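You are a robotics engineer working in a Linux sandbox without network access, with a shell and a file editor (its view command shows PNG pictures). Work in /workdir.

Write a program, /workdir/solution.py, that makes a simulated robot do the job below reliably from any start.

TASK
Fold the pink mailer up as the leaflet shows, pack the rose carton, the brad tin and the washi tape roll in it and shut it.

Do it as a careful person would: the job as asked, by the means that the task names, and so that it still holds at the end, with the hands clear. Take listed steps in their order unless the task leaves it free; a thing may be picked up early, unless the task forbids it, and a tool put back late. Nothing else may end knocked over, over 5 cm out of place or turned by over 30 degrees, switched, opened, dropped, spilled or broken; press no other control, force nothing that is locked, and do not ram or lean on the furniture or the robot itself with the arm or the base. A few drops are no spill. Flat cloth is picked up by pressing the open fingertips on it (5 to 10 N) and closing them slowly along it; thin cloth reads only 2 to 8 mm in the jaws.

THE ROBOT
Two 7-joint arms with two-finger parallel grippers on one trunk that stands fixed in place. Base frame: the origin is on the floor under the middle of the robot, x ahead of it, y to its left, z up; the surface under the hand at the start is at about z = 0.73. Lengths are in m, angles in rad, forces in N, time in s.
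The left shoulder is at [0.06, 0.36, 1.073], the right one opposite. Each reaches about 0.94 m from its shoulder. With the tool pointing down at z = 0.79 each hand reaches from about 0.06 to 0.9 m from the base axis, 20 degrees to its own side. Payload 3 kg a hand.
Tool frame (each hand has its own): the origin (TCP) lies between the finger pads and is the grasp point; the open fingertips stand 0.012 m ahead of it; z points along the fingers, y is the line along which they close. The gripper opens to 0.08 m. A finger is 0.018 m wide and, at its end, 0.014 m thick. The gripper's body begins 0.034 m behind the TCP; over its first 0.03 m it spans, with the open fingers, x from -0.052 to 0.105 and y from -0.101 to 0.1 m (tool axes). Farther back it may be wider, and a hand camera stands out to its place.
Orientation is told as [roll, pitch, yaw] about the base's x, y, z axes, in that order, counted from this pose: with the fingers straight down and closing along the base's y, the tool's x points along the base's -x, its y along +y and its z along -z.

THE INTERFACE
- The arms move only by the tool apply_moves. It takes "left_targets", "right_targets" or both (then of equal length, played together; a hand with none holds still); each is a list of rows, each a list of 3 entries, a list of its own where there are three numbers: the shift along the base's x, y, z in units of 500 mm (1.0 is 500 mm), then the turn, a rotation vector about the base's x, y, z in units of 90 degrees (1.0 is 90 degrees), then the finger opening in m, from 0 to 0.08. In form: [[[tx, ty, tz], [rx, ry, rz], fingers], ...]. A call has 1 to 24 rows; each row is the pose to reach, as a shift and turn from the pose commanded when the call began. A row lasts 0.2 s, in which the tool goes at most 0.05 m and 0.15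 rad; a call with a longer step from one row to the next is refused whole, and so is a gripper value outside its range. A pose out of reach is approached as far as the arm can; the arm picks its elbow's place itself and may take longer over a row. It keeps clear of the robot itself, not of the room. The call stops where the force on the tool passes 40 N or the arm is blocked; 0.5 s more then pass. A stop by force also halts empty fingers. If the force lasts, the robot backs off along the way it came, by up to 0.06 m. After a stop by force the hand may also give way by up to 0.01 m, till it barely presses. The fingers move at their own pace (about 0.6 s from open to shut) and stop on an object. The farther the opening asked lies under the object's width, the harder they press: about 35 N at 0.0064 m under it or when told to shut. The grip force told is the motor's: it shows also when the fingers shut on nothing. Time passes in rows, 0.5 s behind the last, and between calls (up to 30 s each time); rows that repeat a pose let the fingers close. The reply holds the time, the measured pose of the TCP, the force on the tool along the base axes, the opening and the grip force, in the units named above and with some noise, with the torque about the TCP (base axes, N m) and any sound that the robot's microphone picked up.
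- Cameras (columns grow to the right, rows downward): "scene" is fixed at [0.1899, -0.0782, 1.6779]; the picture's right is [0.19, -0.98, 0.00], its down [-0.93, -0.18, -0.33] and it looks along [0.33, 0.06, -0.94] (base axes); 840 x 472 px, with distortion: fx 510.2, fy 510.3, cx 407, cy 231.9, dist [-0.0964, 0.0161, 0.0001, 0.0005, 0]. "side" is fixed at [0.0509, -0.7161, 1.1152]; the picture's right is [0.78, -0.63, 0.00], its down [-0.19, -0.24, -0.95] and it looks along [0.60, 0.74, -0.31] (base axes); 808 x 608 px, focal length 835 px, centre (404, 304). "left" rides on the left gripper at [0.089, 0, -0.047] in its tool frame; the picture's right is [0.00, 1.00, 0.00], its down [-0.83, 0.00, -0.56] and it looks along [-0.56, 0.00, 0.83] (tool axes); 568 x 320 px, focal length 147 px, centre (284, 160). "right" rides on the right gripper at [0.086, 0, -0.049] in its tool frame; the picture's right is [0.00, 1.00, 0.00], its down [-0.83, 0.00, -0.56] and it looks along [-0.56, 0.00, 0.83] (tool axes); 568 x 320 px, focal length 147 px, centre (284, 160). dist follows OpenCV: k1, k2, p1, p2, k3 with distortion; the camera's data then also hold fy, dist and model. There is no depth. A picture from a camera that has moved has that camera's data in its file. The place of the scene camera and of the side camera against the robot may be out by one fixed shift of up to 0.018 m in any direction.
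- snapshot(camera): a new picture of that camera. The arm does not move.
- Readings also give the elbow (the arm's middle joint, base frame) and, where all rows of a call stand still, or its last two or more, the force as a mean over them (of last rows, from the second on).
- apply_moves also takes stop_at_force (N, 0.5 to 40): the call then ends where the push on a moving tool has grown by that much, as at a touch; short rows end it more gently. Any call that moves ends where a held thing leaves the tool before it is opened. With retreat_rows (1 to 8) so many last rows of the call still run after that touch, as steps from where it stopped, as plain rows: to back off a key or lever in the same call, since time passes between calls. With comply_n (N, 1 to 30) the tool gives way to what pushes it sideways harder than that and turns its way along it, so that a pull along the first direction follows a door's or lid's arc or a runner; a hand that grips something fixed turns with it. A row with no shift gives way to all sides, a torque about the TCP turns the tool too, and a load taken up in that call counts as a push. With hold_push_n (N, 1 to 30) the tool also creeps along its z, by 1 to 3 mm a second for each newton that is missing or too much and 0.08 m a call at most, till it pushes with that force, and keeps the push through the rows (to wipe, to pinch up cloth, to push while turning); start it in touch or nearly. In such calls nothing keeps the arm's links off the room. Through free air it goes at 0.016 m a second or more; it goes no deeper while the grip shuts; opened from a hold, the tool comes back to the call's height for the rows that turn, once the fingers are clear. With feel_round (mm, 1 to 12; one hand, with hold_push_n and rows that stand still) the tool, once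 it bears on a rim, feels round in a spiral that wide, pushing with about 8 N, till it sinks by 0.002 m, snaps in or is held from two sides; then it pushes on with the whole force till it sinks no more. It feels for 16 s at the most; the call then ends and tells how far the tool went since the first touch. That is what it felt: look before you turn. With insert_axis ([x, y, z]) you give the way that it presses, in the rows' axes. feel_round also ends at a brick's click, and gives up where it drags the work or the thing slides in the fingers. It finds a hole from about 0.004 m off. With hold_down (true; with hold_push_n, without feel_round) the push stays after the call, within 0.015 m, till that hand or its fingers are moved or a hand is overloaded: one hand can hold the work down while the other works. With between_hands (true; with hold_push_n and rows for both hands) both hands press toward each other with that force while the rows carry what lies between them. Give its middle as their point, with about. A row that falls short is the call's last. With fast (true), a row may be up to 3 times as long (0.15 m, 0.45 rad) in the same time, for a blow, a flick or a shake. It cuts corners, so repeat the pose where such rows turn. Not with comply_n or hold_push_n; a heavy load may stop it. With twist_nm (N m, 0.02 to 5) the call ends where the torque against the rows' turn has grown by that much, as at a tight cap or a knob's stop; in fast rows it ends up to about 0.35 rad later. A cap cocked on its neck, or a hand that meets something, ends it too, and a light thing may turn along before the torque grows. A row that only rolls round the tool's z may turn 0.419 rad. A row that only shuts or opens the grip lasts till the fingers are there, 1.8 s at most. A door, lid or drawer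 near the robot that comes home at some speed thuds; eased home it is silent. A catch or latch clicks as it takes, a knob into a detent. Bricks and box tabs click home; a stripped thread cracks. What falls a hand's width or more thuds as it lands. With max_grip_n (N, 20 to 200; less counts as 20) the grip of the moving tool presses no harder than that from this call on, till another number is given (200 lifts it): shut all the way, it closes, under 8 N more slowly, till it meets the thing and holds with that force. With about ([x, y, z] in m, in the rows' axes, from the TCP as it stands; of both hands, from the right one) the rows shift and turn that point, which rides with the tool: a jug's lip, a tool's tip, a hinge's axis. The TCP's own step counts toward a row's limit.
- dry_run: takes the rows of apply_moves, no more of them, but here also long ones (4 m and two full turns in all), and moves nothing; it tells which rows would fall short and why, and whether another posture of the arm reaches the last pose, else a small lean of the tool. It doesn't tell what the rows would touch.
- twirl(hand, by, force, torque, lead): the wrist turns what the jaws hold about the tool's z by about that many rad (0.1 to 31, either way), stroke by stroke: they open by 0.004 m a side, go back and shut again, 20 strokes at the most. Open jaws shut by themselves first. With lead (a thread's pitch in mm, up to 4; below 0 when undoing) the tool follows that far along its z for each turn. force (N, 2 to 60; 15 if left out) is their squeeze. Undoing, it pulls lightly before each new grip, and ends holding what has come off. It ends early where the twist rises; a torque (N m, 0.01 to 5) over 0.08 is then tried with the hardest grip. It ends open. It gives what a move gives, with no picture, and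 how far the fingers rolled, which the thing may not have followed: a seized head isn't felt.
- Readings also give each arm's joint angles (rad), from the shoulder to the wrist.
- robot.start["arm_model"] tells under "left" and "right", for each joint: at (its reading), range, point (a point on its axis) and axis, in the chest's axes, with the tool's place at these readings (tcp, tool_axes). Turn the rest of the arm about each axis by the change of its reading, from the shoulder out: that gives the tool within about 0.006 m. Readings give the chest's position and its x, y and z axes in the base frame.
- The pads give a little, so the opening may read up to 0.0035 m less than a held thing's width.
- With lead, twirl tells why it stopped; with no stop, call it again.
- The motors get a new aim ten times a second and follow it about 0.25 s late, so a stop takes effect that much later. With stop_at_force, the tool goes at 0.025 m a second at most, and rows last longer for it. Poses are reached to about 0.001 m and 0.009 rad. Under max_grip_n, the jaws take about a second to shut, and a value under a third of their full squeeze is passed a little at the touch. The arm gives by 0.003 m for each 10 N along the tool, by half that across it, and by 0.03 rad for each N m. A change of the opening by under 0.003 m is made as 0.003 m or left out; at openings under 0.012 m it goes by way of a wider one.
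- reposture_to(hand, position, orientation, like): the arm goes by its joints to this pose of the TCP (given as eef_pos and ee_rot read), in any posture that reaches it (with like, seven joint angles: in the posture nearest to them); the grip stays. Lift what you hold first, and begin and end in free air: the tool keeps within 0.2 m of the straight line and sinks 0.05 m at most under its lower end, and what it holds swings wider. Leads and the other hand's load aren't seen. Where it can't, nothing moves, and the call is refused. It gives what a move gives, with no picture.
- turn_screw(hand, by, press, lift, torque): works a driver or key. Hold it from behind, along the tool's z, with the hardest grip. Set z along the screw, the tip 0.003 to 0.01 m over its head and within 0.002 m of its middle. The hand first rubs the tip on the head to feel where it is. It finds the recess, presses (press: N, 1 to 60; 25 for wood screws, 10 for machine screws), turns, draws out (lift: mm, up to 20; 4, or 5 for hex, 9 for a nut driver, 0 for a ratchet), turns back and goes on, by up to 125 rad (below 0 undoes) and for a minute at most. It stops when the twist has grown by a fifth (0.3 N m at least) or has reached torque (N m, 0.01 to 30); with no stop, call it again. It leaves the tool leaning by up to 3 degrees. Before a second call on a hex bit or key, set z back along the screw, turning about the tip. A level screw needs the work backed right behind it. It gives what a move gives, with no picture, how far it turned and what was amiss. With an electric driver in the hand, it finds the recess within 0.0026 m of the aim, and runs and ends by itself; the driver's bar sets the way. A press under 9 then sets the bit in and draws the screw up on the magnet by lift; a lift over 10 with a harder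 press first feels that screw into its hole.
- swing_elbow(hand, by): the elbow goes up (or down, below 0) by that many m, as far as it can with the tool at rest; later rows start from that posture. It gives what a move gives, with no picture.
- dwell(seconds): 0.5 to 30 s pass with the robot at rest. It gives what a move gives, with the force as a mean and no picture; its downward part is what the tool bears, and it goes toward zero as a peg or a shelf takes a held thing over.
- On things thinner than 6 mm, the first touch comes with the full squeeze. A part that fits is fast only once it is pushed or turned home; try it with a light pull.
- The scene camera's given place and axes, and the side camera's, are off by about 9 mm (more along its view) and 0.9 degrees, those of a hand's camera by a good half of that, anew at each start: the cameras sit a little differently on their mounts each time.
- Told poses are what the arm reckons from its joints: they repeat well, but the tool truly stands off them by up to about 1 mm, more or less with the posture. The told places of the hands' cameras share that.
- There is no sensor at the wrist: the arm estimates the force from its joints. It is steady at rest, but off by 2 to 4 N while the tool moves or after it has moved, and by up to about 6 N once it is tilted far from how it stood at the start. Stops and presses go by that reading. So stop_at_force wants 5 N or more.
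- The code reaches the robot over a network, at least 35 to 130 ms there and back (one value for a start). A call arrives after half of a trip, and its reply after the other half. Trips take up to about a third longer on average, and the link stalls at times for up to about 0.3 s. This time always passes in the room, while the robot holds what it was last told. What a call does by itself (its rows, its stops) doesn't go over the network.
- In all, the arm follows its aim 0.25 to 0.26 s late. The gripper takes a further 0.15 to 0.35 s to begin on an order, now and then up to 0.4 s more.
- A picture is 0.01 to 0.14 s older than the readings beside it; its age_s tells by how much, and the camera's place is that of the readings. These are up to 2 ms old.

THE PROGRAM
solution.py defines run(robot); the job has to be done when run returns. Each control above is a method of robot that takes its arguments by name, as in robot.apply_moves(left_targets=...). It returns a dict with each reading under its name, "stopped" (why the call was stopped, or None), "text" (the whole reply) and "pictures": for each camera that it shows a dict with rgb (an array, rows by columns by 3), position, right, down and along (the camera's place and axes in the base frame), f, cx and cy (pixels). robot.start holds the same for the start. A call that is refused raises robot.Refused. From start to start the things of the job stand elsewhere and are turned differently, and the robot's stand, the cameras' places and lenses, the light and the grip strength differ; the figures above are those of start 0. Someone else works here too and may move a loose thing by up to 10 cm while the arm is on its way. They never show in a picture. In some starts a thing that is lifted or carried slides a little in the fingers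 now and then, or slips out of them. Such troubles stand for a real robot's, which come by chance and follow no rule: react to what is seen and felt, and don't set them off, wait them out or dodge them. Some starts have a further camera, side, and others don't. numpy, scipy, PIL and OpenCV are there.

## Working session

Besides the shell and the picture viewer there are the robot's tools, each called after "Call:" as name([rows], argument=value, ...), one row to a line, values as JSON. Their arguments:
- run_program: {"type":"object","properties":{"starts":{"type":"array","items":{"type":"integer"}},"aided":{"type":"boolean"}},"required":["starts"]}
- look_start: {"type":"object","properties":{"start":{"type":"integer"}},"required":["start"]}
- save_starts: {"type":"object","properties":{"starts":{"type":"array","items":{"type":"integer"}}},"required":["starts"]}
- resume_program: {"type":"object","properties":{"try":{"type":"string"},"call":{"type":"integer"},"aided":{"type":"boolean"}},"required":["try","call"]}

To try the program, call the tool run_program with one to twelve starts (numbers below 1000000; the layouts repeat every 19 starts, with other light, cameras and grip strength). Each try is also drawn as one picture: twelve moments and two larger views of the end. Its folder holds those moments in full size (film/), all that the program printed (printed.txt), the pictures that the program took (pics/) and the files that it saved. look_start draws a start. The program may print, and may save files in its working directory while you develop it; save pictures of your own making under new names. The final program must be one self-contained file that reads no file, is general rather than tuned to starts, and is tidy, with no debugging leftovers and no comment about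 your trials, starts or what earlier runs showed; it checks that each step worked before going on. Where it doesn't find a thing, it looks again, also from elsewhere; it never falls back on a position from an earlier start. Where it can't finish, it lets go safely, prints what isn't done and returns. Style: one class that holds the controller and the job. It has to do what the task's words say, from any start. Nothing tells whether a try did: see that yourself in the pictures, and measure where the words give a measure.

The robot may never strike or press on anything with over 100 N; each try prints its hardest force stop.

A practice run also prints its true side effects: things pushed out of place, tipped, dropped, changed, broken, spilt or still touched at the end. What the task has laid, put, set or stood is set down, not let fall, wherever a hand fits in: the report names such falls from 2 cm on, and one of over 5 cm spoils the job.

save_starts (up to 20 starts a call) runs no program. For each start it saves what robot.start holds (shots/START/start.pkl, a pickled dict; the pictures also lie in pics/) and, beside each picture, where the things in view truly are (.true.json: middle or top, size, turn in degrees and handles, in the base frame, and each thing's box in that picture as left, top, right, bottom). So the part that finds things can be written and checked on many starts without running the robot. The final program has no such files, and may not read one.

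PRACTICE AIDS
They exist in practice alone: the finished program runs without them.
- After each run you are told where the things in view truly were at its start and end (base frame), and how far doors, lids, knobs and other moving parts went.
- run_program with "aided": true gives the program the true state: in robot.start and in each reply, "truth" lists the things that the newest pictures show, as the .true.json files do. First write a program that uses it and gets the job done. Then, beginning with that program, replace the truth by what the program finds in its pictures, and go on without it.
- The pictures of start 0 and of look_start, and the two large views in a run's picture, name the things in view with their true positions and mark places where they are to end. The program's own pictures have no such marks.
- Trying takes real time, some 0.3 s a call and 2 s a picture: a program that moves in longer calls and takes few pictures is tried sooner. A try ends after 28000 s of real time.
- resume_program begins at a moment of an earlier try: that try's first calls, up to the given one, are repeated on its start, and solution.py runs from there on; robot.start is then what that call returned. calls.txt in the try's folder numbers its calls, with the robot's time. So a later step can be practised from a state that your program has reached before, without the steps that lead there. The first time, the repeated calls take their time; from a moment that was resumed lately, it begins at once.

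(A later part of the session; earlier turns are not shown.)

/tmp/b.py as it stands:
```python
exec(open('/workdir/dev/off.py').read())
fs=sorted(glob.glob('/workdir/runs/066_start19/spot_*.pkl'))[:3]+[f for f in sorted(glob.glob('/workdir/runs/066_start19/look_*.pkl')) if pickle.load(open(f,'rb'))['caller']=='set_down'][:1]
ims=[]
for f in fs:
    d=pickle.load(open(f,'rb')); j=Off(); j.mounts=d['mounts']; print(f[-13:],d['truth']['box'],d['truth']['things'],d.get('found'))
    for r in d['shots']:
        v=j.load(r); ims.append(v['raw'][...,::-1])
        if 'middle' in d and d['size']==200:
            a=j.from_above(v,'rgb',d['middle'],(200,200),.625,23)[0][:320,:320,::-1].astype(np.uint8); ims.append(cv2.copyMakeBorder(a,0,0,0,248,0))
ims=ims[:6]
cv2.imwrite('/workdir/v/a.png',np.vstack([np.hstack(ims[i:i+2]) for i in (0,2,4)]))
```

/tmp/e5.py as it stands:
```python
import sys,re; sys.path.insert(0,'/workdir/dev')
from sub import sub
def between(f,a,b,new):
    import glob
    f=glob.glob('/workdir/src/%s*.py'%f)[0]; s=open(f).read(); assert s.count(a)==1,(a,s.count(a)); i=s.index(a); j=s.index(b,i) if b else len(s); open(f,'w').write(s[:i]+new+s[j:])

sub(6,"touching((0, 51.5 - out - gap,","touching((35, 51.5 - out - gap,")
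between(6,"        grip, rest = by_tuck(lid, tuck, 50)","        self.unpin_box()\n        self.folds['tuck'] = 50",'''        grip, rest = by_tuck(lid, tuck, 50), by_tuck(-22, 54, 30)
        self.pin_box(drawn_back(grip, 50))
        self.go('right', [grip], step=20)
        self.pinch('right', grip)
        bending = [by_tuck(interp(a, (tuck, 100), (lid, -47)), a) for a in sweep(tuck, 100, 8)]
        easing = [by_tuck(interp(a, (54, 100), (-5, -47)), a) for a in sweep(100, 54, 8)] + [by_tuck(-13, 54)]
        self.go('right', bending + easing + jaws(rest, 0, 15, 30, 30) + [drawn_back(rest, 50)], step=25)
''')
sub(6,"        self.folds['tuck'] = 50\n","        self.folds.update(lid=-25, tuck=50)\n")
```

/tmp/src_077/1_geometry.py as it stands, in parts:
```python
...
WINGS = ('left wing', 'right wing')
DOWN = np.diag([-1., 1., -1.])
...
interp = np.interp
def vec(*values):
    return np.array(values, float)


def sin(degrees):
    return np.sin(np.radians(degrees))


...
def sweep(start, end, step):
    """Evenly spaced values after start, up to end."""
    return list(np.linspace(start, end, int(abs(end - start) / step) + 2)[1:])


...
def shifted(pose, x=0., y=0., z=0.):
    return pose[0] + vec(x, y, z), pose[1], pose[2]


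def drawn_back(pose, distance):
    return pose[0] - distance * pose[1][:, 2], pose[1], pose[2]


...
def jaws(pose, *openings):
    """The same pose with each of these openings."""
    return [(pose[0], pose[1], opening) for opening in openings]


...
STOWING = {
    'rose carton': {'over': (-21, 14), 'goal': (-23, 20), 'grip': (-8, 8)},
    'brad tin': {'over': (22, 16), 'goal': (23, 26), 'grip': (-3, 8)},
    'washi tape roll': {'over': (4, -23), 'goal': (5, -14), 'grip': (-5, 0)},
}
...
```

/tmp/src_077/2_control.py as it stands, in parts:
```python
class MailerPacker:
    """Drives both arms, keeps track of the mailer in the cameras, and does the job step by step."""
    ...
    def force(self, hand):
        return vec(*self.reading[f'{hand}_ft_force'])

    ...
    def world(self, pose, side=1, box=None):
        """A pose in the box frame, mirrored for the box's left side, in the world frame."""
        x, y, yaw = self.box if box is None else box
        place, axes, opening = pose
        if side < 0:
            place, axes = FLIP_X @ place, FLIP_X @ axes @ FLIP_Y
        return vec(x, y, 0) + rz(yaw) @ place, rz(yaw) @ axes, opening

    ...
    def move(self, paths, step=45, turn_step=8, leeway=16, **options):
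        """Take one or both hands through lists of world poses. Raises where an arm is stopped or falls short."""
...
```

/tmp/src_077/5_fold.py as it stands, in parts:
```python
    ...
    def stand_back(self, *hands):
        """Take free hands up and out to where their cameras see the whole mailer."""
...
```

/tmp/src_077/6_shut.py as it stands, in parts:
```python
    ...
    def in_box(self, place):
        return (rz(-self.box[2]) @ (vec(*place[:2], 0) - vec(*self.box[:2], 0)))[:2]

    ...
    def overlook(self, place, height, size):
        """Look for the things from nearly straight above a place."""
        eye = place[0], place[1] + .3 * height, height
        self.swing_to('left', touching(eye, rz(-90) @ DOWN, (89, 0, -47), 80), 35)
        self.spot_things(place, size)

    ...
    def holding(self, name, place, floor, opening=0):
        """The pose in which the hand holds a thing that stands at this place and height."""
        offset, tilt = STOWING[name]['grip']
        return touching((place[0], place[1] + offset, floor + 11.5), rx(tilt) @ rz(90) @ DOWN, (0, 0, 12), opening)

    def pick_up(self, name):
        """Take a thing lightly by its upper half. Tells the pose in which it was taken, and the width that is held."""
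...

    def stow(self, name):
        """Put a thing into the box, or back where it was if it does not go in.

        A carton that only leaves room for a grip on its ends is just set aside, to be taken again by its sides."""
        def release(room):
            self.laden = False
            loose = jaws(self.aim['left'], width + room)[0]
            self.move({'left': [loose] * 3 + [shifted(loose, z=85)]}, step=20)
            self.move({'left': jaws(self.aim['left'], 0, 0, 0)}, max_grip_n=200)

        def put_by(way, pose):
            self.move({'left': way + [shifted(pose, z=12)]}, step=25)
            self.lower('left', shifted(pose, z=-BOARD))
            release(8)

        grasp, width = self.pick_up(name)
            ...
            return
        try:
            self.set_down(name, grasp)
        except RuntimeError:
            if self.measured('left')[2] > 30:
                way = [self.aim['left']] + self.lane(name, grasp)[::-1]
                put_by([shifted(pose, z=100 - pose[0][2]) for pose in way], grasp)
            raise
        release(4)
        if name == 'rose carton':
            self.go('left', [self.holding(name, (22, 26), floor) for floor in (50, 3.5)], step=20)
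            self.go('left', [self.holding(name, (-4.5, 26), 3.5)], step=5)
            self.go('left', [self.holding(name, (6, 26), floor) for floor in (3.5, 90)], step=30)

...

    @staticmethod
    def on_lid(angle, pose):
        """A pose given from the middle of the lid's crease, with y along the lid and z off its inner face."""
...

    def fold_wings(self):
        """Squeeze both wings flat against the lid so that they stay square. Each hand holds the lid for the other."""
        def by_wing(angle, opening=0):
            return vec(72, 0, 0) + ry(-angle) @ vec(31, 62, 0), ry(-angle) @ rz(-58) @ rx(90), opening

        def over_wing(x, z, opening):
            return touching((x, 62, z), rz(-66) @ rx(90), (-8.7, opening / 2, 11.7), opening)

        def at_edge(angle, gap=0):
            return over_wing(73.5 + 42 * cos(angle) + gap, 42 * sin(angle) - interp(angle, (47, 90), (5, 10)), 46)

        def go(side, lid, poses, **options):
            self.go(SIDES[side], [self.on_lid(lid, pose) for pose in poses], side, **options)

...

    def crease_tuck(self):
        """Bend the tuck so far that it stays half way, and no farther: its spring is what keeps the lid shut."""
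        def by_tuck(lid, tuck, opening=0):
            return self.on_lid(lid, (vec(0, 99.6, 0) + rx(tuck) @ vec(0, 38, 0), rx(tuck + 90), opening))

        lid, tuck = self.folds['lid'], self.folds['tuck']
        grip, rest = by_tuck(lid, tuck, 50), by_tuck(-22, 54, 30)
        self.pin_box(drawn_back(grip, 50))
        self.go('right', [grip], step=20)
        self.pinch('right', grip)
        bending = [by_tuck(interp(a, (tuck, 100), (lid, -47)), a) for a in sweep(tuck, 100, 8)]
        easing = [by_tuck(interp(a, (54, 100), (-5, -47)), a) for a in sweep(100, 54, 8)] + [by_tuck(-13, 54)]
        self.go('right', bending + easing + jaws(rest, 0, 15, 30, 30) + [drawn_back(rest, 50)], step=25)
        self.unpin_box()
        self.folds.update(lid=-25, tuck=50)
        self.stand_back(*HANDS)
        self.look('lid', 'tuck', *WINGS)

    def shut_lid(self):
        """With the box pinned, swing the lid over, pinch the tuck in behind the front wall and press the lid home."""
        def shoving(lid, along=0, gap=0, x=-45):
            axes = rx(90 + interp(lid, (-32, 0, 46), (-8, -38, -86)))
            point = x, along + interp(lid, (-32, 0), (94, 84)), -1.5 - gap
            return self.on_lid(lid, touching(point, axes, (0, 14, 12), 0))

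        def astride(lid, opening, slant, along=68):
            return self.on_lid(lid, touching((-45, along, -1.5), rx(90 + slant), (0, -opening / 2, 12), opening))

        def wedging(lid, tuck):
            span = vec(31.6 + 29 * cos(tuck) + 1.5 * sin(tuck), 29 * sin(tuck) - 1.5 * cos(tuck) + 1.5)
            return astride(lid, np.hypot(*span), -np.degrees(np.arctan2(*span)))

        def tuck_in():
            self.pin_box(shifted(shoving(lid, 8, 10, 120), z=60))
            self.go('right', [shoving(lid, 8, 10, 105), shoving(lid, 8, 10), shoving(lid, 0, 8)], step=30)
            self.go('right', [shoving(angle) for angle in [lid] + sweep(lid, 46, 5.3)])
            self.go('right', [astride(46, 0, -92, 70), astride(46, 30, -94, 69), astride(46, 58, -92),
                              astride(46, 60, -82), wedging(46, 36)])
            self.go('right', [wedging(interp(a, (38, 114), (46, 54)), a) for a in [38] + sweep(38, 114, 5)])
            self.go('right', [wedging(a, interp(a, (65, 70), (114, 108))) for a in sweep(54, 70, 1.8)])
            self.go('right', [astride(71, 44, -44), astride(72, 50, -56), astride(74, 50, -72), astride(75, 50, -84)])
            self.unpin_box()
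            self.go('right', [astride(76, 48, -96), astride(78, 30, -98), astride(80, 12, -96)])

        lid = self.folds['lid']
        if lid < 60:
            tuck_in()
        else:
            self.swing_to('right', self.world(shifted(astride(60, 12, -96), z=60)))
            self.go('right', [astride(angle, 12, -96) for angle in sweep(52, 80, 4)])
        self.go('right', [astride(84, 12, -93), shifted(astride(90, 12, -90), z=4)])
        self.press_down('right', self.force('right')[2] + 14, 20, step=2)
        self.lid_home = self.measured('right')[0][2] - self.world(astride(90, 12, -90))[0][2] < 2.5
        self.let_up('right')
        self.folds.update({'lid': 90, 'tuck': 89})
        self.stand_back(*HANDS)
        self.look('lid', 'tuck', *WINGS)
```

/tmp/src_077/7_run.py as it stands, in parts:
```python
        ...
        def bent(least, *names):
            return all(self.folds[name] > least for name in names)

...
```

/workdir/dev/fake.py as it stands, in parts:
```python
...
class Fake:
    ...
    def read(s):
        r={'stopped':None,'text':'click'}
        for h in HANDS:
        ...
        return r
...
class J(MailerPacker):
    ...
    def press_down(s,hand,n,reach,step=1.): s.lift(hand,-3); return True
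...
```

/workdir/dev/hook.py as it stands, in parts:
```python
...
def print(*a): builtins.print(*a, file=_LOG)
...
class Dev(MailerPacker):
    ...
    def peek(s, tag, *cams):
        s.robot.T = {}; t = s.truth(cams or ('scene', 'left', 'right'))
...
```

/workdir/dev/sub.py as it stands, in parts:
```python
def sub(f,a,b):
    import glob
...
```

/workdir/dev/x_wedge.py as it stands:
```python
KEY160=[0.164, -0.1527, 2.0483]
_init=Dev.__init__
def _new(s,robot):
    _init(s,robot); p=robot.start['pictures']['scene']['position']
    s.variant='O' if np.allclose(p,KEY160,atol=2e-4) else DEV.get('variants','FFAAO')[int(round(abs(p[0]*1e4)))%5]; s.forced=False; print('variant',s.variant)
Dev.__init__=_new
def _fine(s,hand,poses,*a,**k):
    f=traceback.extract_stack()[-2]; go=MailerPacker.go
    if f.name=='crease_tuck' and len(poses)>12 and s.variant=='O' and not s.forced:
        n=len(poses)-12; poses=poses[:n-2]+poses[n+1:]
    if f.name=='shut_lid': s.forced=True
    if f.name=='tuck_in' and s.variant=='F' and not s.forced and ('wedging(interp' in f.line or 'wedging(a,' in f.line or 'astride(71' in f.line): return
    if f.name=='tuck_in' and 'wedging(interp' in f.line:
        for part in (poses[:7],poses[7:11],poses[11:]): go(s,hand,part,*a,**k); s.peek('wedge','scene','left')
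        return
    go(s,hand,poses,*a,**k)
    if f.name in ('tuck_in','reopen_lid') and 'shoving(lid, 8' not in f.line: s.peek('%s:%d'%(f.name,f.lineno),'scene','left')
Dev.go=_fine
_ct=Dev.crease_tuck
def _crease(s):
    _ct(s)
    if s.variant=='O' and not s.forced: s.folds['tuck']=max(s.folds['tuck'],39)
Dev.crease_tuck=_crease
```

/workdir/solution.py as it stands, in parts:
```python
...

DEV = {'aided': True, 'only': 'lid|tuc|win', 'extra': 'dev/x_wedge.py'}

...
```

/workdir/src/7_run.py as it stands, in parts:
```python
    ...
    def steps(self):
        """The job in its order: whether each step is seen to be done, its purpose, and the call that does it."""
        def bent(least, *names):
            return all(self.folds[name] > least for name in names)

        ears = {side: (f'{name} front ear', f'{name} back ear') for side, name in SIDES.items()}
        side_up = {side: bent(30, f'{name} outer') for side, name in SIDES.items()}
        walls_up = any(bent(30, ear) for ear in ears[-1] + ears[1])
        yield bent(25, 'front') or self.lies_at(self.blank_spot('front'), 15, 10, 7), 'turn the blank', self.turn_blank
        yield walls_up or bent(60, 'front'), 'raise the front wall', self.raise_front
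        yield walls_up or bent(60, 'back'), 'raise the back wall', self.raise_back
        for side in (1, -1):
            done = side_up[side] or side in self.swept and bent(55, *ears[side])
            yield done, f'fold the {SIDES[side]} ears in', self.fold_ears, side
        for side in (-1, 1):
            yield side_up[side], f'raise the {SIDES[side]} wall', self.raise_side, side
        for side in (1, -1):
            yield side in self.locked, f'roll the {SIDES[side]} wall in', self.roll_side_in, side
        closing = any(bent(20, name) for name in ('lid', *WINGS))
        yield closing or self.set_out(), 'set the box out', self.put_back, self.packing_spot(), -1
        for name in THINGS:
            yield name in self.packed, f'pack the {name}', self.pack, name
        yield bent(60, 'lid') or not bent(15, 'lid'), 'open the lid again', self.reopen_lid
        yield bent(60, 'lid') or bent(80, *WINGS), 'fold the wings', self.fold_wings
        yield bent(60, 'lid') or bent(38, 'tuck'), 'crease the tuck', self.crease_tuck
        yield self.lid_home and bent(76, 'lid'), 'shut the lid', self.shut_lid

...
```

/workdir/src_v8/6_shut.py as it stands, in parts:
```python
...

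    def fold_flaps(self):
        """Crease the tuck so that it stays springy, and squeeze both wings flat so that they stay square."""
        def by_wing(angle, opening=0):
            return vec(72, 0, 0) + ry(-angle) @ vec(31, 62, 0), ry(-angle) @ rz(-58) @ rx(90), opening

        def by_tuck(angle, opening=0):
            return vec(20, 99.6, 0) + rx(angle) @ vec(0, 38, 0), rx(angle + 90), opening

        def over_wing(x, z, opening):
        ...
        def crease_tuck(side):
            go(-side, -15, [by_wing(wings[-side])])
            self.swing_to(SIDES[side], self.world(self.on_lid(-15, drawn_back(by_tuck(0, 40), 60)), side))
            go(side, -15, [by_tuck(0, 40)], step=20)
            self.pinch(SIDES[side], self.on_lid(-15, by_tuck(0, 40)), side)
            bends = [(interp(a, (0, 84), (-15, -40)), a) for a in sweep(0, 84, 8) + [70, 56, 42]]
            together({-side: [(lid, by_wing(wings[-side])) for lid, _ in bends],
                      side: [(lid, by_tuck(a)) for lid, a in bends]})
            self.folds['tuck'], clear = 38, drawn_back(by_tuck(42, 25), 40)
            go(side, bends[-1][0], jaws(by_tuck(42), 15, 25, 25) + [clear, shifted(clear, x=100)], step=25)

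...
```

```bash
cd /workdir; cat /tmp/e4.py > /tmp/e5.py; cat >> /tmp/e5.py <<'E'
v8=open('/workdir/src_v8/6_shut.py').read()
flaps=v8[v8.index('    def fold_flaps(self):'):v8.index('    def shut_lid(self):')]
between(6,'    def fold_wings(self):','    @staticmethod\n    def on_wall',flaps)
between(6,'    def crease_tuck(self):','    def shut_lid(self):','')
sub(6,"42 * sin(angle) - interp(angle, (47, 90), (5, 10)), 46)","42 * sin(angle) - 12, 46)")
sub(6,"""            bends = [(interp(a, (0, 84), (-15, -40)), a) for a in sweep(0, 84, 8) + [70, 56, 42]]
""","""            bends = [(interp(a, (0, 100), (-15, -47)), a) for a in sweep(0, 100, 8) + [84, 68, 52]]
""")
sub(6,"""            self.folds['tuck'], clear = 38, drawn_back(by_tuck(42, 25), 40)
            go(side, bends[-1][0], jaws(by_tuck(42), 15, 25, 25)""","""            self.folds['tuck'], clear = 48, drawn_back(by_tuck(52, 25), 40)
            go(side, bends[-1][0], jaws(by_tuck(52), 15, 25, 25)""")
sub(6,"""    def stow(self, name):
""","""    def release(self, opening):
        \"\"\"Let go of a thing, draw the fingers up from it and shut them.\"\"\"
        self.laden = False
        loose = jaws(self.aim['left'], opening)[0]
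        self.move({'left': [loose] * 3 + [shifted(loose, z=85)]}, step=20)
        self.move({'left': jaws(self.aim['left'], 0, 0, 0)}, max_grip_n=200)

    def stow(self, name):
""")
between(6,"        def release(room):\n","        def put_by(way, pose):","")
sub(6,"            release(8)\n","            self.release(width + 8)\n")
sub(6,"        release(4)\n","        self.release(width + 4)\n")
sub(6,"""    def shut_lid(self):
""","""    def make_room_for_tuck(self):
        \"\"\"Draw the roll back if the work on the lid has made it creep to the front wall.\"\"\"
        name, self.things = 'washi tape roll', {}
        self.overlook(self.box, 300, 200)
        if name in self.things and self.in_box(self.things[name])[1] < -22:
            width = self.pick_up(name)[1]
            self.go('left', [self.holding(name, STOWING[name]['goal'], 4.5)], step=4)
            self.release(width + 4)
        self.stand_back('left')

    def shut_lid(self):
""")
sub(6,"""        def tuck_in():
""","""        def tuck_in(lid):
""")
sub(6,"""        lid = self.folds['lid']
        if lid < 60:
            tuck_in()
""","""        if self.folds['lid'] < -25:
            self.make_room_for_tuck()
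        if self.folds['lid'] < 60:
            tuck_in(min(self.folds['lid'], -35))
""")
sub(6,"""        self.go('right', [astride(84, 12, -93), shifted(astride(90, 12, -90), z=4)])
        self.press_down('right', self.force('right')[2] + 14, 20, step=2)
""","""        unloaded = self.force('right')[2]
        self.go('right', [astride(84, 12, -93), shifted(astride(90, 12, -90), z=4)])
        self.press_down('right', unloaded + 15, 20, step=2)
""")
sub(7,"""        yield bent(60, 'lid') or bent(80, *WINGS), 'fold the wings', self.fold_wings
        yield bent(60, 'lid') or bent(38, 'tuck'), 'crease the tuck', self.crease_tuck
""","""        yield bent(60, 'lid') or bent(80, *WINGS), 'fold the flaps', self.fold_flaps
""")
E
python3 /tmp/e5.py; sed -n 236,320p src/6_shut.py; awk 'length>120' src/*.py; cat dev/fake.py
```

```text
        flatten_wing(-keeper)
        flatten_wing(keeper)
        away = [(-35, over_wing(42, opening - 3, opening)) for opening in (20, 30, 42, 56)]
        away += [(-35, over_wing(100, 53, 56)), (-35, over_wing(160, 53, 56))]
        together(dict.fromkeys(SIDES, away), step=14)
        self.folds['lid'] = -35
        self.stand_back(*HANDS)
        self.look('lid', 'tuck', *WINGS)

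    @staticmethod
    def on_wall(height, x=79):
        """The pose in which both fingertips lie on top of a side wall, clear of the wing that passes inside it."""
        return touching((x, -17, height), ry(78) @ DOWN, (-8.7, 0, 11.7), 38)

    def pin_box(self, post):
        """Send the right hand to its post, and let the left one hold the box down."""
        self.swing_to('right', self.world(post))
        self.swing_to('left', self.world(self.on_wall(110, 140), -1), 40)
        self.look()
        self.pin_down('left', self.on_wall(56), 15, -1)

    def unpin_box(self):
        self.go('left', [self.on_wall(58)], -1, step=4)
        self.go('left', [self.on_wall(62, 110)], -1, step=10)
        self.go('left', [self.on_wall(130, 160)], -1)

    def reopen_lid(self):
        """Push a half shut lid back by the end of its tuck, since the tuck only bends against the lid's spring."""
        def by_end(lid, gap=0):
            out, up = chain_end(LID_CHAIN[1:], (90 - lid, -self.folds['tuck']), 0, 18)
            return touching((35, 51.5 - out - gap, LID_CHAIN[0] + up), rz(-90) @ DOWN, (9, 0, 12), 0)

        first = self.folds['lid']
        self.pin_box(shifted(by_end(first, 20), z=80))
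        self.go('right', [by_end(first, 20)] + [by_end(lid) for lid in [first] + sweep(first, -30, 5)], step=20)
        self.go('right', [by_end(-15), by_end(0, 20), shifted(by_end(0, 20), z=50)], step=20)
        self.unpin_box()
        self.folds['lid'] = -5
        self.stand_back(*HANDS)
        self.look('lid', 'tuck', *WINGS)

    def make_room_for_tuck(self):
        """Draw the roll back if the work on the lid has made it creep to the front wall."""
        name, self.things = 'washi tape roll', {}
        self.overlook(self.box, 300, 200)
        if name in self.things and self.in_box(self.things[name])[1] < -22:
            width = self.pick_up(name)[1]
            self.go('left', [self.holding(name, STOWING[name]['goal'], 4.5)], step=4)
            self.release(width + 4)
        self.stand_back('left')

    def shut_lid(self):
        """With the box pinned, swing the lid over, pinch the tuck in behind the front wall and press the lid home."""
        def shoving(lid, along=0, gap=0, x=-45):
            axes = rx(90 + interp(lid, (-32, 0, 46), (-8, -38, -86)))
            point = x, along + interp(lid, (-32, 0), (94, 84)), -1.5 - gap
            return self.on_lid(lid, touching(point, axes, (0, 14, 12), 0))

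        def astride(lid, opening, slant, along=68):
            return self.on_lid(lid, touching((-45, along, -1.5), rx(90 + slant), (0, -opening / 2, 12), opening))

        def wedging(lid, tuck):
            span = vec(31.6 + 29 * cos(tuck) + 1.5 * sin(tuck), 29 * sin(tuck) - 1.5 * cos(tuck) + 1.5)
            return astride(lid, np.hypot(*span), -np.degrees(np.arctan2(*span)))

        def tuck_in(lid):
            self.pin_box(shifted(shoving(lid, 8, 10, 120), z=60))
            self.go('right', [shoving(lid, 8, 10, 105), shoving(lid, 8, 10), shoving(lid, 0, 8)], step=30)
            self.go('right', [shoving(angle) for angle in [lid] + sweep(lid, 46, 5.3)])
            self.go('right', [astride(46, 0, -92, 70), astride(46, 30, -94, 69), astride(46, 58, -92),
                              astride(46, 60, -82), wedging(46, 36)])
            self.go('right', [wedging(interp(a, (38, 114), (46, 54)), a) for a in [38] + sweep(38, 114, 5)])
            self.go('right', [wedging(a, interp(a, (65, 70), (114, 108))) for a in sweep(54, 70, 1.8)])
            self.go('right', [astride(71, 44, -44), astride(72, 50, -56), astride(74, 50, -72), astride(75, 50, -84)])
            self.unpin_box()
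            self.go('right', [astride(76, 48, -96), astride(78, 30, -98), astride(80, 12, -96)])

        if self.folds['lid'] < -25:
            self.make_room_for_tuck()
        if self.folds['lid'] < 60:
            tuck_in(min(self.folds['lid'], -35))
        else:
            self.swing_to('right', self.world(shifted(astride(60, 12, -96), z=60)))
            self.go('right', [astride(angle, 12, -96) for angle in sweep(52, 80, 4)])
        unloaded = self.force('right')[2]
"""kinematics-only stand-in: python3 dev/fake.py x y  -> joint margins, hand gaps, extents per stage"""
import sys, glob, pickle, numpy as np
sys.path.insert(0,'/workdir/dev')
SRC=''.join(open(f).read() for f in sorted(glob.glob('/workdir/src/[1-7]*.py'))); LINES=SRC.split('\n')
exec(compile(SRC,'SOL','exec'))
import traceback
def site():
    fr=[f for f in traceback.extract_stack() if f.filename=='SOL' and f.name not in ('run','move','go','swing_to','work','lift')]
    return ' > '.join('%s:%d'%(f.name,f.lineno) for f in fr)+'  | '+(LINES[fr[-1].lineno-1].strip()[:80] if fr else '')
import kin, model
np.set_printoptions(precision=2,suppress=True,linewidth=200)
st=pickle.load(open('/workdir/shots/0/start.pkl','rb'))
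ZS=(8,28,65) if 'E' not in sys.argv else (100,130)
class Fake:
    class Refused(Exception): pass
    def __init__(s):
        s.start=st; s.q={h:np.array(st[h+'_joint angles']) for h in HANDS}; s.o={h:.08 for h in HANDS}; s.cmd={h:kin.ARM[h].fk(s.q[h])[:2] for h in HANDS}; s.reset(); s.t=0
    def reset(s): s.st=dict(marg=(9,),arm=9,hand=999,err=0,ext={}); s.warn={}
    def note(s):
        P={}
        for h in HANDS:
            m=kin.margin(h,s.q[h])
            if m.min()<s.st['marg'][0]: s.st['marg']=(round(float(m.min()),2),h,int(m.argmin())+1)
            if m.min()<.15: k=('j%d %s'%(m.argmin()+1,h),site()); s.warn[k]=min(s.warn.get(k,9),m.min())
            p,R=s.cmd[h]; p=(p-[0,0,.73])*1000; P[h]=(p,R,np.vstack([model.corners(a,b,5) for a,b in model.parts(s.o[h]*1000).values()])@R.T+p)
            if s.job.box is not None:
                for z in ZS:
                    Q=P[h][2]; Q=Q[Q[:,2]<z][:,:2]-s.job.box[:2]
                    if len(Q): s.st['ext'][z]=np.maximum(s.st['ext'].get(z,-999),[-Q[:,0].min(),Q[:,0].max(),Q[:,1].max(),-Q[:,1].min()])
        if s.job.box is not None:
            for h in HANDS:
                pts=s.job.arm_at(h,s.q[h])[2]; pts=(pts-[0,0,.73])*1000
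                W=np.vstack([P[h][2]]+[pts[5]+60*np.array([1,0,-.577])/1.155]); W=W[W[:,2]<280]
                if len(W):
                    d=(W[:,0]-s.job.box[0]-.577*W[:,2]).max()
                    if d>s.st.get('leaf',(-999,))[0]: s.st['leaf']=(round(d),site())
        g=kin.armgap(s.q['left'],s.q['right']); s.st['arm']=min(s.st['arm'],g)
        if g<.04: k=('arm',site()); s.warn[k]=min(s.warn.get(k,99),g*1000)
        Q=(P['left'][2]-P['right'][0])@P['right'][1]; g=min(model.sdf(Q,a,b).min() for a,b in model.parts(s.o['right']*1000).values()); s.st['hand']=min(s.st['hand'],g)
        if g<25: k=('hand',site()); s.warn[k]=min(s.warn.get(k,99),g)
    def read(s):
        r={'stopped':None,'text':'click'}
        for h in HANDS:
            p,R=s.cmd[h]; r[h+'_eef_pos']=p; r[h+'_ee_rot']=Rotation.from_matrix(R@DOWN).as_euler('xyz'); r[h+'_opening']=max(s.o[h],s.job.width if s.job.carrying else .0045); r[h+'_ft_force']=[0,0,30*(s.job.clicked and p[2]<.752)]; r[h+'_grasp_force']=0
        return r
    def apply_moves(s,**k):
        c0=dict(s.cmd); hs=[h for h in HANDS if h+'_targets' in k]; N=len(k[hs[0]+'_targets']); assert N<=24; s.t+=N*.2+.6
        if 'max_grip_n' in k: s.job.carrying=k['max_grip_n']<100
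        for i in range(N):
            for h in hs:
                t,w,o=k[h+'_targets'][i]; p=c0[h][0]+np.array(t)*.5; R=Rotation.from_rotvec(np.array(w)*np.pi/2).as_matrix()@c0[h][1]
                assert np.linalg.norm(p-s.cmd[h][0])<.05 and np.linalg.norm(turn_between(R,s.cmd[h][1]))<.15
                s.cmd[h]=(p,R); s.o[h]=o; s.q[h],e=kin.ARM[h].ik(p,R,s.q[h]); s.st['err']=max(s.st['err'],e)
            if i%3==0 or i==N-1: s.note()
        return s.read()
    def reposture_to(s,hand,position,orientation,like):
        q0=s.q[hand]; R=Rotation.from_euler('xyz',orientation).as_matrix()@DOWN; q1,e=kin.ARM[hand].ik(np.array(position),R,np.array(like)); s.st['err']=max(s.st['err'],e); s.t+=3
        for t in np.linspace(0,1,6): s.q[hand]=q0+(q1-q0)*t; s.cmd[hand]=kin.ARM[hand].fk(s.q[hand])[:2]; s.note()
        if 'Q' in sys.argv: print('   Q',hand,q1,np.array(like),site()[:40])
        if np.abs(q1-q0).max()>2.6: print('   big swing',hand,q1-q0)
        return s.read()
class J(MailerPacker):
    carrying=False
    def look(s,*a,**k): pass
    def picture(s,c): pass
    def press_down(s,hand,n,reach,step=1.): s.lift(hand,-3); return True
    def meet_edge(s,hand,pose,way): s.go(hand,[pose])
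    def free_spot(s,wish,near,far,left,right,nearest=0): return vec(max(X,wish[0]) if X>490 else (X if far>220 else wish[0]), np.clip(wish[1],YR+right,YL-left))
    def packing_spot(s):
        p=super().packing_spot(); a=[float(a[1:]) for a in sys.argv[7:] if a[0]=='p']
        if a: p[0]=a[0]
        return p
    def spot_things(s,middle,size):
        if size==200:
            s.n=getattr(s,'n',0)+1; n=list(THINGS)[s.n-1]; s.things[n]=vec(*s.world((vec(*(STOWING[n]['goal'] if s.n>1 else (-38,20)),0),DOWN,0))[0][:2],0,3)
        else:
            for i,n in enumerate(THINGS):
                if n not in s.things: s.things[n]=vec(s.board[0],s.board[1]+90*(1-i),CY,6)
    def pick_up(s,name): s.width=THINGS[name][1]/1000; return super().pick_up(name)
    def lower(s,hand,pose): s.move({hand:[pose]},step=5); return 0
    def find_blank(s):
        for h in HANDS: s.swing_to(h,s.vantage(h,(470,-130),170,300),40)
        s.box=vec(X0,Y0,YAW); s.board=vec(X+80,YL+130)
        for turn in (65,0,-65): s.move({h:[s.vantage(h,s.box,130,220,turn)] for h in HANDS})
        s.rep('find')
    def rep(s,what):
        r=s.robot; print('%-26s t=%3.0f'%(what,r.t),s.box.round(),r.st['marg'],'arm %.0f hand %.0f err %.0f'%(r.st['arm']*1000,r.st['hand'],r.st['err']*1000),{z:v.astype(int).tolist() for z,v in r.st['ext'].items()} if EXT else '')
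        if 'L' in sys.argv: print('      leaflet',r.st.get('leaf'))
        for k,v in r.warn.items(): print('      !',k[0],'%.2f'%v,k[1])
        r.reset()
    what=None
    def next_step(s):
        if s.what: s.rep(s.what)
        s.k=getattr(s,'k',0)+1
        if N and s.k>N[0]: raise SystemExit
        step=super().next_step(); s.what=step and step[0]; return step
    def shut_lid(s):
        super().shut_lid(); s.lid_home=True
        if "F" in sys.argv and not hasattr(s,"failed"): s.failed=1; s.folds.update(lid=50,tuck=28)
X,YL,YR,X0,Y0,YAW=map(float,sys.argv[1:7]); EXT='e' in sys.argv or 'E' in sys.argv; N=[int(a[1:]) for a in sys.argv[7:] if a[0]=='n']
CY=float(([a[1:] for a in sys.argv[7:] if a[0]=='c']+[40])[0]); f=Fake(); f.job=J(f); f.job.run()
```

```bash
cd /workdir; python3 - <<'E'
s=open('dev/fake.py').read()
s=s.replace("""        if size==200:
""","""        if size==200 and getattr(s,'n',0)>=3: s.things['washi tape roll']=vec(*s.world((vec(-3,-26,0),DOWN,0))[0][:2],0,3)
        elif size==200:
""")
open('dev/fake.py','w').write(s)
open('dev/x_wedge.py','w').write('''_init=Dev.__init__
def _new(s,robot):
    _init(s,robot); p=robot.start['pictures']['scene']['position']; V=DEV.get('variants','A')
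    s.variant=V[int(round(abs(p[0]*1e4)))%len(V)]; s.forced=False; print('variant',s.variant)
Dev.__init__=_new
def _fine(s,hand,poses,*a,**k):
    f=traceback.extract_stack()[-2]; go=MailerPacker.go
    if f.name=='shut_lid': s.forced=True
    if f.name=='tuck_in' and s.variant=='F' and not s.forced and ('wedging(interp' in f.line or 'wedging(a,' in f.line or 'astride(71' in f.line): return
    go(s,hand,poses,*a,**k)
    if f.name=='tuck_in' and 'wedging(interp' in f.line: s.peek('wedge','scene','left')
    if f.name=='go':
        g=traceback.extract_stack()[-3]
        if g.name=='flatten_wing' and ('bending' in g.line or 'at_edge(first, 3)' in g.line): s.peek('wing:%d'%g.lineno,'scene',hand)
Dev.go=_fine
_pack=Dev.pack
def _p(s,name):
    goal=STOWING[name]['goal']
    if s.variant=='R' and 'roll' in name: STOWING[name]['goal']=(1,-23)
    try: _pack(s,name)
    finally: STOWING[name]['goal']=goal
Dev.pack=_p
''')
E
python3 dev/fake.py 480 180 -450 480 -60 -120 L F 2>&1 | tail -22 | cut -c1-220; python3 dev/fake.py 480 -20 -620 480 -60 -120 L F 2>&1 | tail -22 | cut -c1-220
```

```text
      leaflet (181, 'fold_flaps:1437 > crease_tuck:1411 > together:1396  | self.move({SIDES[side]: [self.world(self.on_lid(*pair), side) for pair in path]')
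shut the lid               t=697 [465. -60. -90.] (0.41, 'right', 4) arm 63 hand 2 err 0 
      leaflet (204, "shut_lid:1521 > tuck_in:1508  | self.go('right', [shoving(lid, 8, 10, 105), shoving(lid, 8, 10), shoving(lid, 0,")
      ! hand 2.50 shut_lid:1521 > tuck_in:1510  | self.go('right', [astride(46, 0, -92, 70), astride(46, 30, -94, 69), astride(46,
      ! hand 2.50 shut_lid:1521 > tuck_in:1512  | self.go('right', [wedging(interp(a, (38, 114), (46, 54)), a) for a in [38] + swe
      ! hand 2.50 shut_lid:1521 > tuck_in:1513  | self.go('right', [wedging(a, interp(a, (65, 70), (114, 108))) for a in sweep(54,
      ! hand 2.50 shut_lid:1521 > tuck_in:1514  | self.go('right', [astride(71, 44, -44), astride(72, 50, -56), astride(74, 50, -7
      ! hand 2.50 shut_lid:1521 > tuck_in:1515 > unpin_box:1463  | self.go('left', [self.on_wall(58)], -1, step=4)
      ! hand 10.25 shut_lid:1521 > tuck_in:1515 > unpin_box:1464  | self.go('left', [self.on_wall(62, 110)], -1, step=10)
      ! hand 12.63 shut_lid:1531 > stand_back:792  | self.swing_to(hand, self.vantage(hand, (max(self.box[0], 400), self.box[1])), 40
open the lid again         t=728 [465. -60. -90.] (0.41, 'right', 4) arm 145 hand 38 err 0 
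      leaflet (77, "reopen_lid:1475  | self.go('right', [by_end(first, 20)] + [by_end(lid) for lid in [first] + sweep(f")
shut the lid               t=774 [465. -60. -90.] (0.41, 'right', 4) arm 63 hand 2 err 0 
      leaflet (204, "shut_lid:1521 > tuck_in:1508  | self.go('right', [shoving(lid, 8, 10, 105), shoving(lid, 8, 10), shoving(lid, 0,")
      ! hand 2.50 shut_lid:1521 > tuck_in:1510  | self.go('right', [astride(46, 0, -92, 70), astride(46, 30, -94, 69), astride(46,
      ! hand 2.50 shut_lid:1521 > tuck_in:1512  | self.go('right', [wedging(interp(a, (38, 114), (46, 54)), a) for a in [38] + swe
      ! hand 2.50 shut_lid:1521 > tuck_in:1513  | self.go('right', [wedging(a, interp(a, (65, 70), (114, 108))) for a in sweep(54,
      ! hand 2.50 shut_lid:1521 > tuck_in:1514  | self.go('right', [astride(71, 44, -44), astride(72, 50, -56), astride(74, 50, -7
      ! hand 2.50 shut_lid:1521 > tuck_in:1515 > unpin_box:1463  | self.go('left', [self.on_wall(58)], -1, step=4)
      ! hand 10.25 shut_lid:1521 > tuck_in:1515 > unpin_box:1464  | self.go('left', [self.on_wall(62, 110)], -1, step=10)
      ! hand 12.63 shut_lid:1531 > stand_back:792  | self.swing_to(hand, self.vantage(hand, (max(self.box[0], 400), self.box[1])), 40
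The mailer is folded, packed and shut.
      ! hand 2.50 shut_lid:1521 > tuck_in:1513  | self.go('right', [wedging(a, interp(a, (65, 70), (114, 108))) for a in sweep(54,
      ! hand 2.50 shut_lid:1521 > tuck_in:1514  | self.go('right', [astride(71, 44, -44), astride(72, 50, -56), astride(74, 50, -7
      ! hand 2.50 shut_lid:1521 > tuck_in:1515 > unpin_box:1463  | self.go('left', [self.on_wall(58)], -1, step=4)
      ! hand 10.25 shut_lid:1521 > tuck_in:1515 > unpin_box:1464  | self.go('left', [self.on_wall(62, 110)], -1, step=10)
      ! hand 16.31 shut_lid:1531 > stand_back:792  | self.swing_to(hand, self.vantage(hand, (max(self.box[0], 400), self.box[1])), 40
   big swing left [ 0.14  0.14 -0.3   0.04  2.67 -0.14  0.36]
   big swing left [-0.04 -0.01  0.22 -0.13 -2.65  0.11 -0.45]
open the lid again         t=734 [ 465. -245.  -90.] (0.14, 'right', 4) arm 145 hand 38 err 0 
      leaflet (77, "reopen_lid:1475  | self.go('right', [by_end(first, 20)] + [by_end(lid) for lid in [first] + sweep(f")
      ! j4 right 0.14 reopen_lid:1475  | self.go('right', [by_end(first, 20)] + [by_end(lid) for lid in [first] + sweep(f
   big swing left [ 0.14  0.14 -0.3   0.04  2.67 -0.14  0.36]
   big swing left [-0.04 -0.01  0.22 -0.13 -2.65  0.11 -0.45]
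shut the lid               t=780 [ 465. -245.  -90.] (0.36, 'right', 4) arm 63 hand 2 err 0 
      leaflet (204, "shut_lid:1521 > tuck_in:1508  | self.go('right', [shoving(lid, 8, 10, 105), shoving(lid, 8, 10), shoving(lid, 0,")
      ! hand 2.50 shut_lid:1521 > tuck_in:1510  | self.go('right', [astride(46, 0, -92, 70), astride(46, 30, -94, 69), astride(46,
      ! hand 2.50 shut_lid:1521 > tuck_in:1512  | self.go('right', [wedging(interp(a, (38, 114), (46, 54)), a) for a in [38] + swe
      ! hand 2.50 shut_lid:1521 > tuck_in:1513  | self.go('right', [wedging(a, interp(a, (65, 70), (114, 108))) for a in sweep(54,
      ! hand 2.50 shut_lid:1521 > tuck_in:1514  | self.go('right', [astride(71, 44, -44), astride(72, 50, -56), astride(74, 50, -7
      ! hand 2.50 shut_lid:1521 > tuck_in:1515 > unpin_box:1463  | self.go('left', [self.on_wall(58)], -1, step=4)
      ! hand 10.25 shut_lid:1521 > tuck_in:1515 > unpin_box:1464  | self.go('left', [self.on_wall(62, 110)], -1, step=10)
      ! hand 16.31 shut_lid:1531 > stand_back:792  | self.swing_to(hand, self.vantage(hand, (max(self.box[0], 400), self.box[1])), 40
The mailer is folded, packed and shut.
```

```bash
cd /workdir; python3 dev/fake.py 480 180 -450 480 -60 -120 L 2>&1 | grep -A6 "fold the flaps" | cut -c1-200;  python3 dev/fake.py 480 -20 -620 480 -60 -120 L 2>&1 | grep -A8 "fold the flaps" | cut -c1-200; python3 dev/b.py aided 'only=lid|tuc|win' extra=dev/x_wedge.py variants=RAFAR
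```

```text
fold the flaps             t=629 [465. -60. -90.] (0.26, 'right', 6) arm 86 hand 57 err 0 
      leaflet (181, 'fold_flaps:1437 > crease_tuck:1411 > together:1396  | self.move({SIDES[side]: [self.world(self.on_lid(*pair), side) for pair in path]')
shut the lid               t=697 [465. -60. -90.] (0.41, 'right', 4) arm 63 hand 2 err 0 
      leaflet (204, "shut_lid:1521 > tuck_in:1508  | self.go('right', [shoving(lid, 8, 10, 105), shoving(lid, 8, 10), shoving(lid, 0,")
      ! hand 2.50 shut_lid:1521 > tuck_in:1510  | self.go('right', [astride(46, 0, -92, 70), astride(46, 30, -94, 69), astride(46,
      ! hand 2.50 shut_lid:1521 > tuck_in:1512  | self.go('right', [wedging(interp(a, (38, 114), (46, 54)), a) for a in [38] + swe
      ! hand 2.50 shut_lid:1521 > tuck_in:1513  | self.go('right', [wedging(a, interp(a, (65, 70), (114, 108))) for a in sweep(54,
fold the flaps             t=635 [ 465. -245.  -90.] (0.27, 'right', 5) arm 79 hand 57 err 0 
      leaflet (181, 'fold_flaps:1437 > crease_tuck:1411 > together:1396  | self.move({SIDES[side]: [self.world(self.on_lid(*pair), side) for pair in path]')
   big swing left [ 0.14  0.14 -0.3   0.04  2.67 -0.14  0.36]
   big swing left [-0.04 -0.01  0.22 -0.13 -2.65  0.11 -0.45]
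shut the lid               t=703 [ 465. -245.  -90.] (0.36, 'right', 4) arm 63 hand 2 err 0 
      leaflet (204, "shut_lid:1521 > tuck_in:1508  | self.go('right', [shoving(lid, 8, 10, 105), shoving(lid, 8, 10), shoving(lid, 0,")
      ! hand 2.50 shut_lid:1521 > tuck_in:1510  | self.go('right', [astride(46, 0, -92, 70), astride(46, 30, -94, 69), astride(46,
      ! hand 2.50 shut_lid:1521 > tuck_in:1512  | self.go('right', [wedging(interp(a, (38, 114), (46, 54)), a) for a in [38] + swe
      ! hand 2.50 shut_lid:1521 > tuck_in:1513  | self.go('right', [wedging(a, interp(a, (65, 70), (114, 108))) for a in sweep(54,
```

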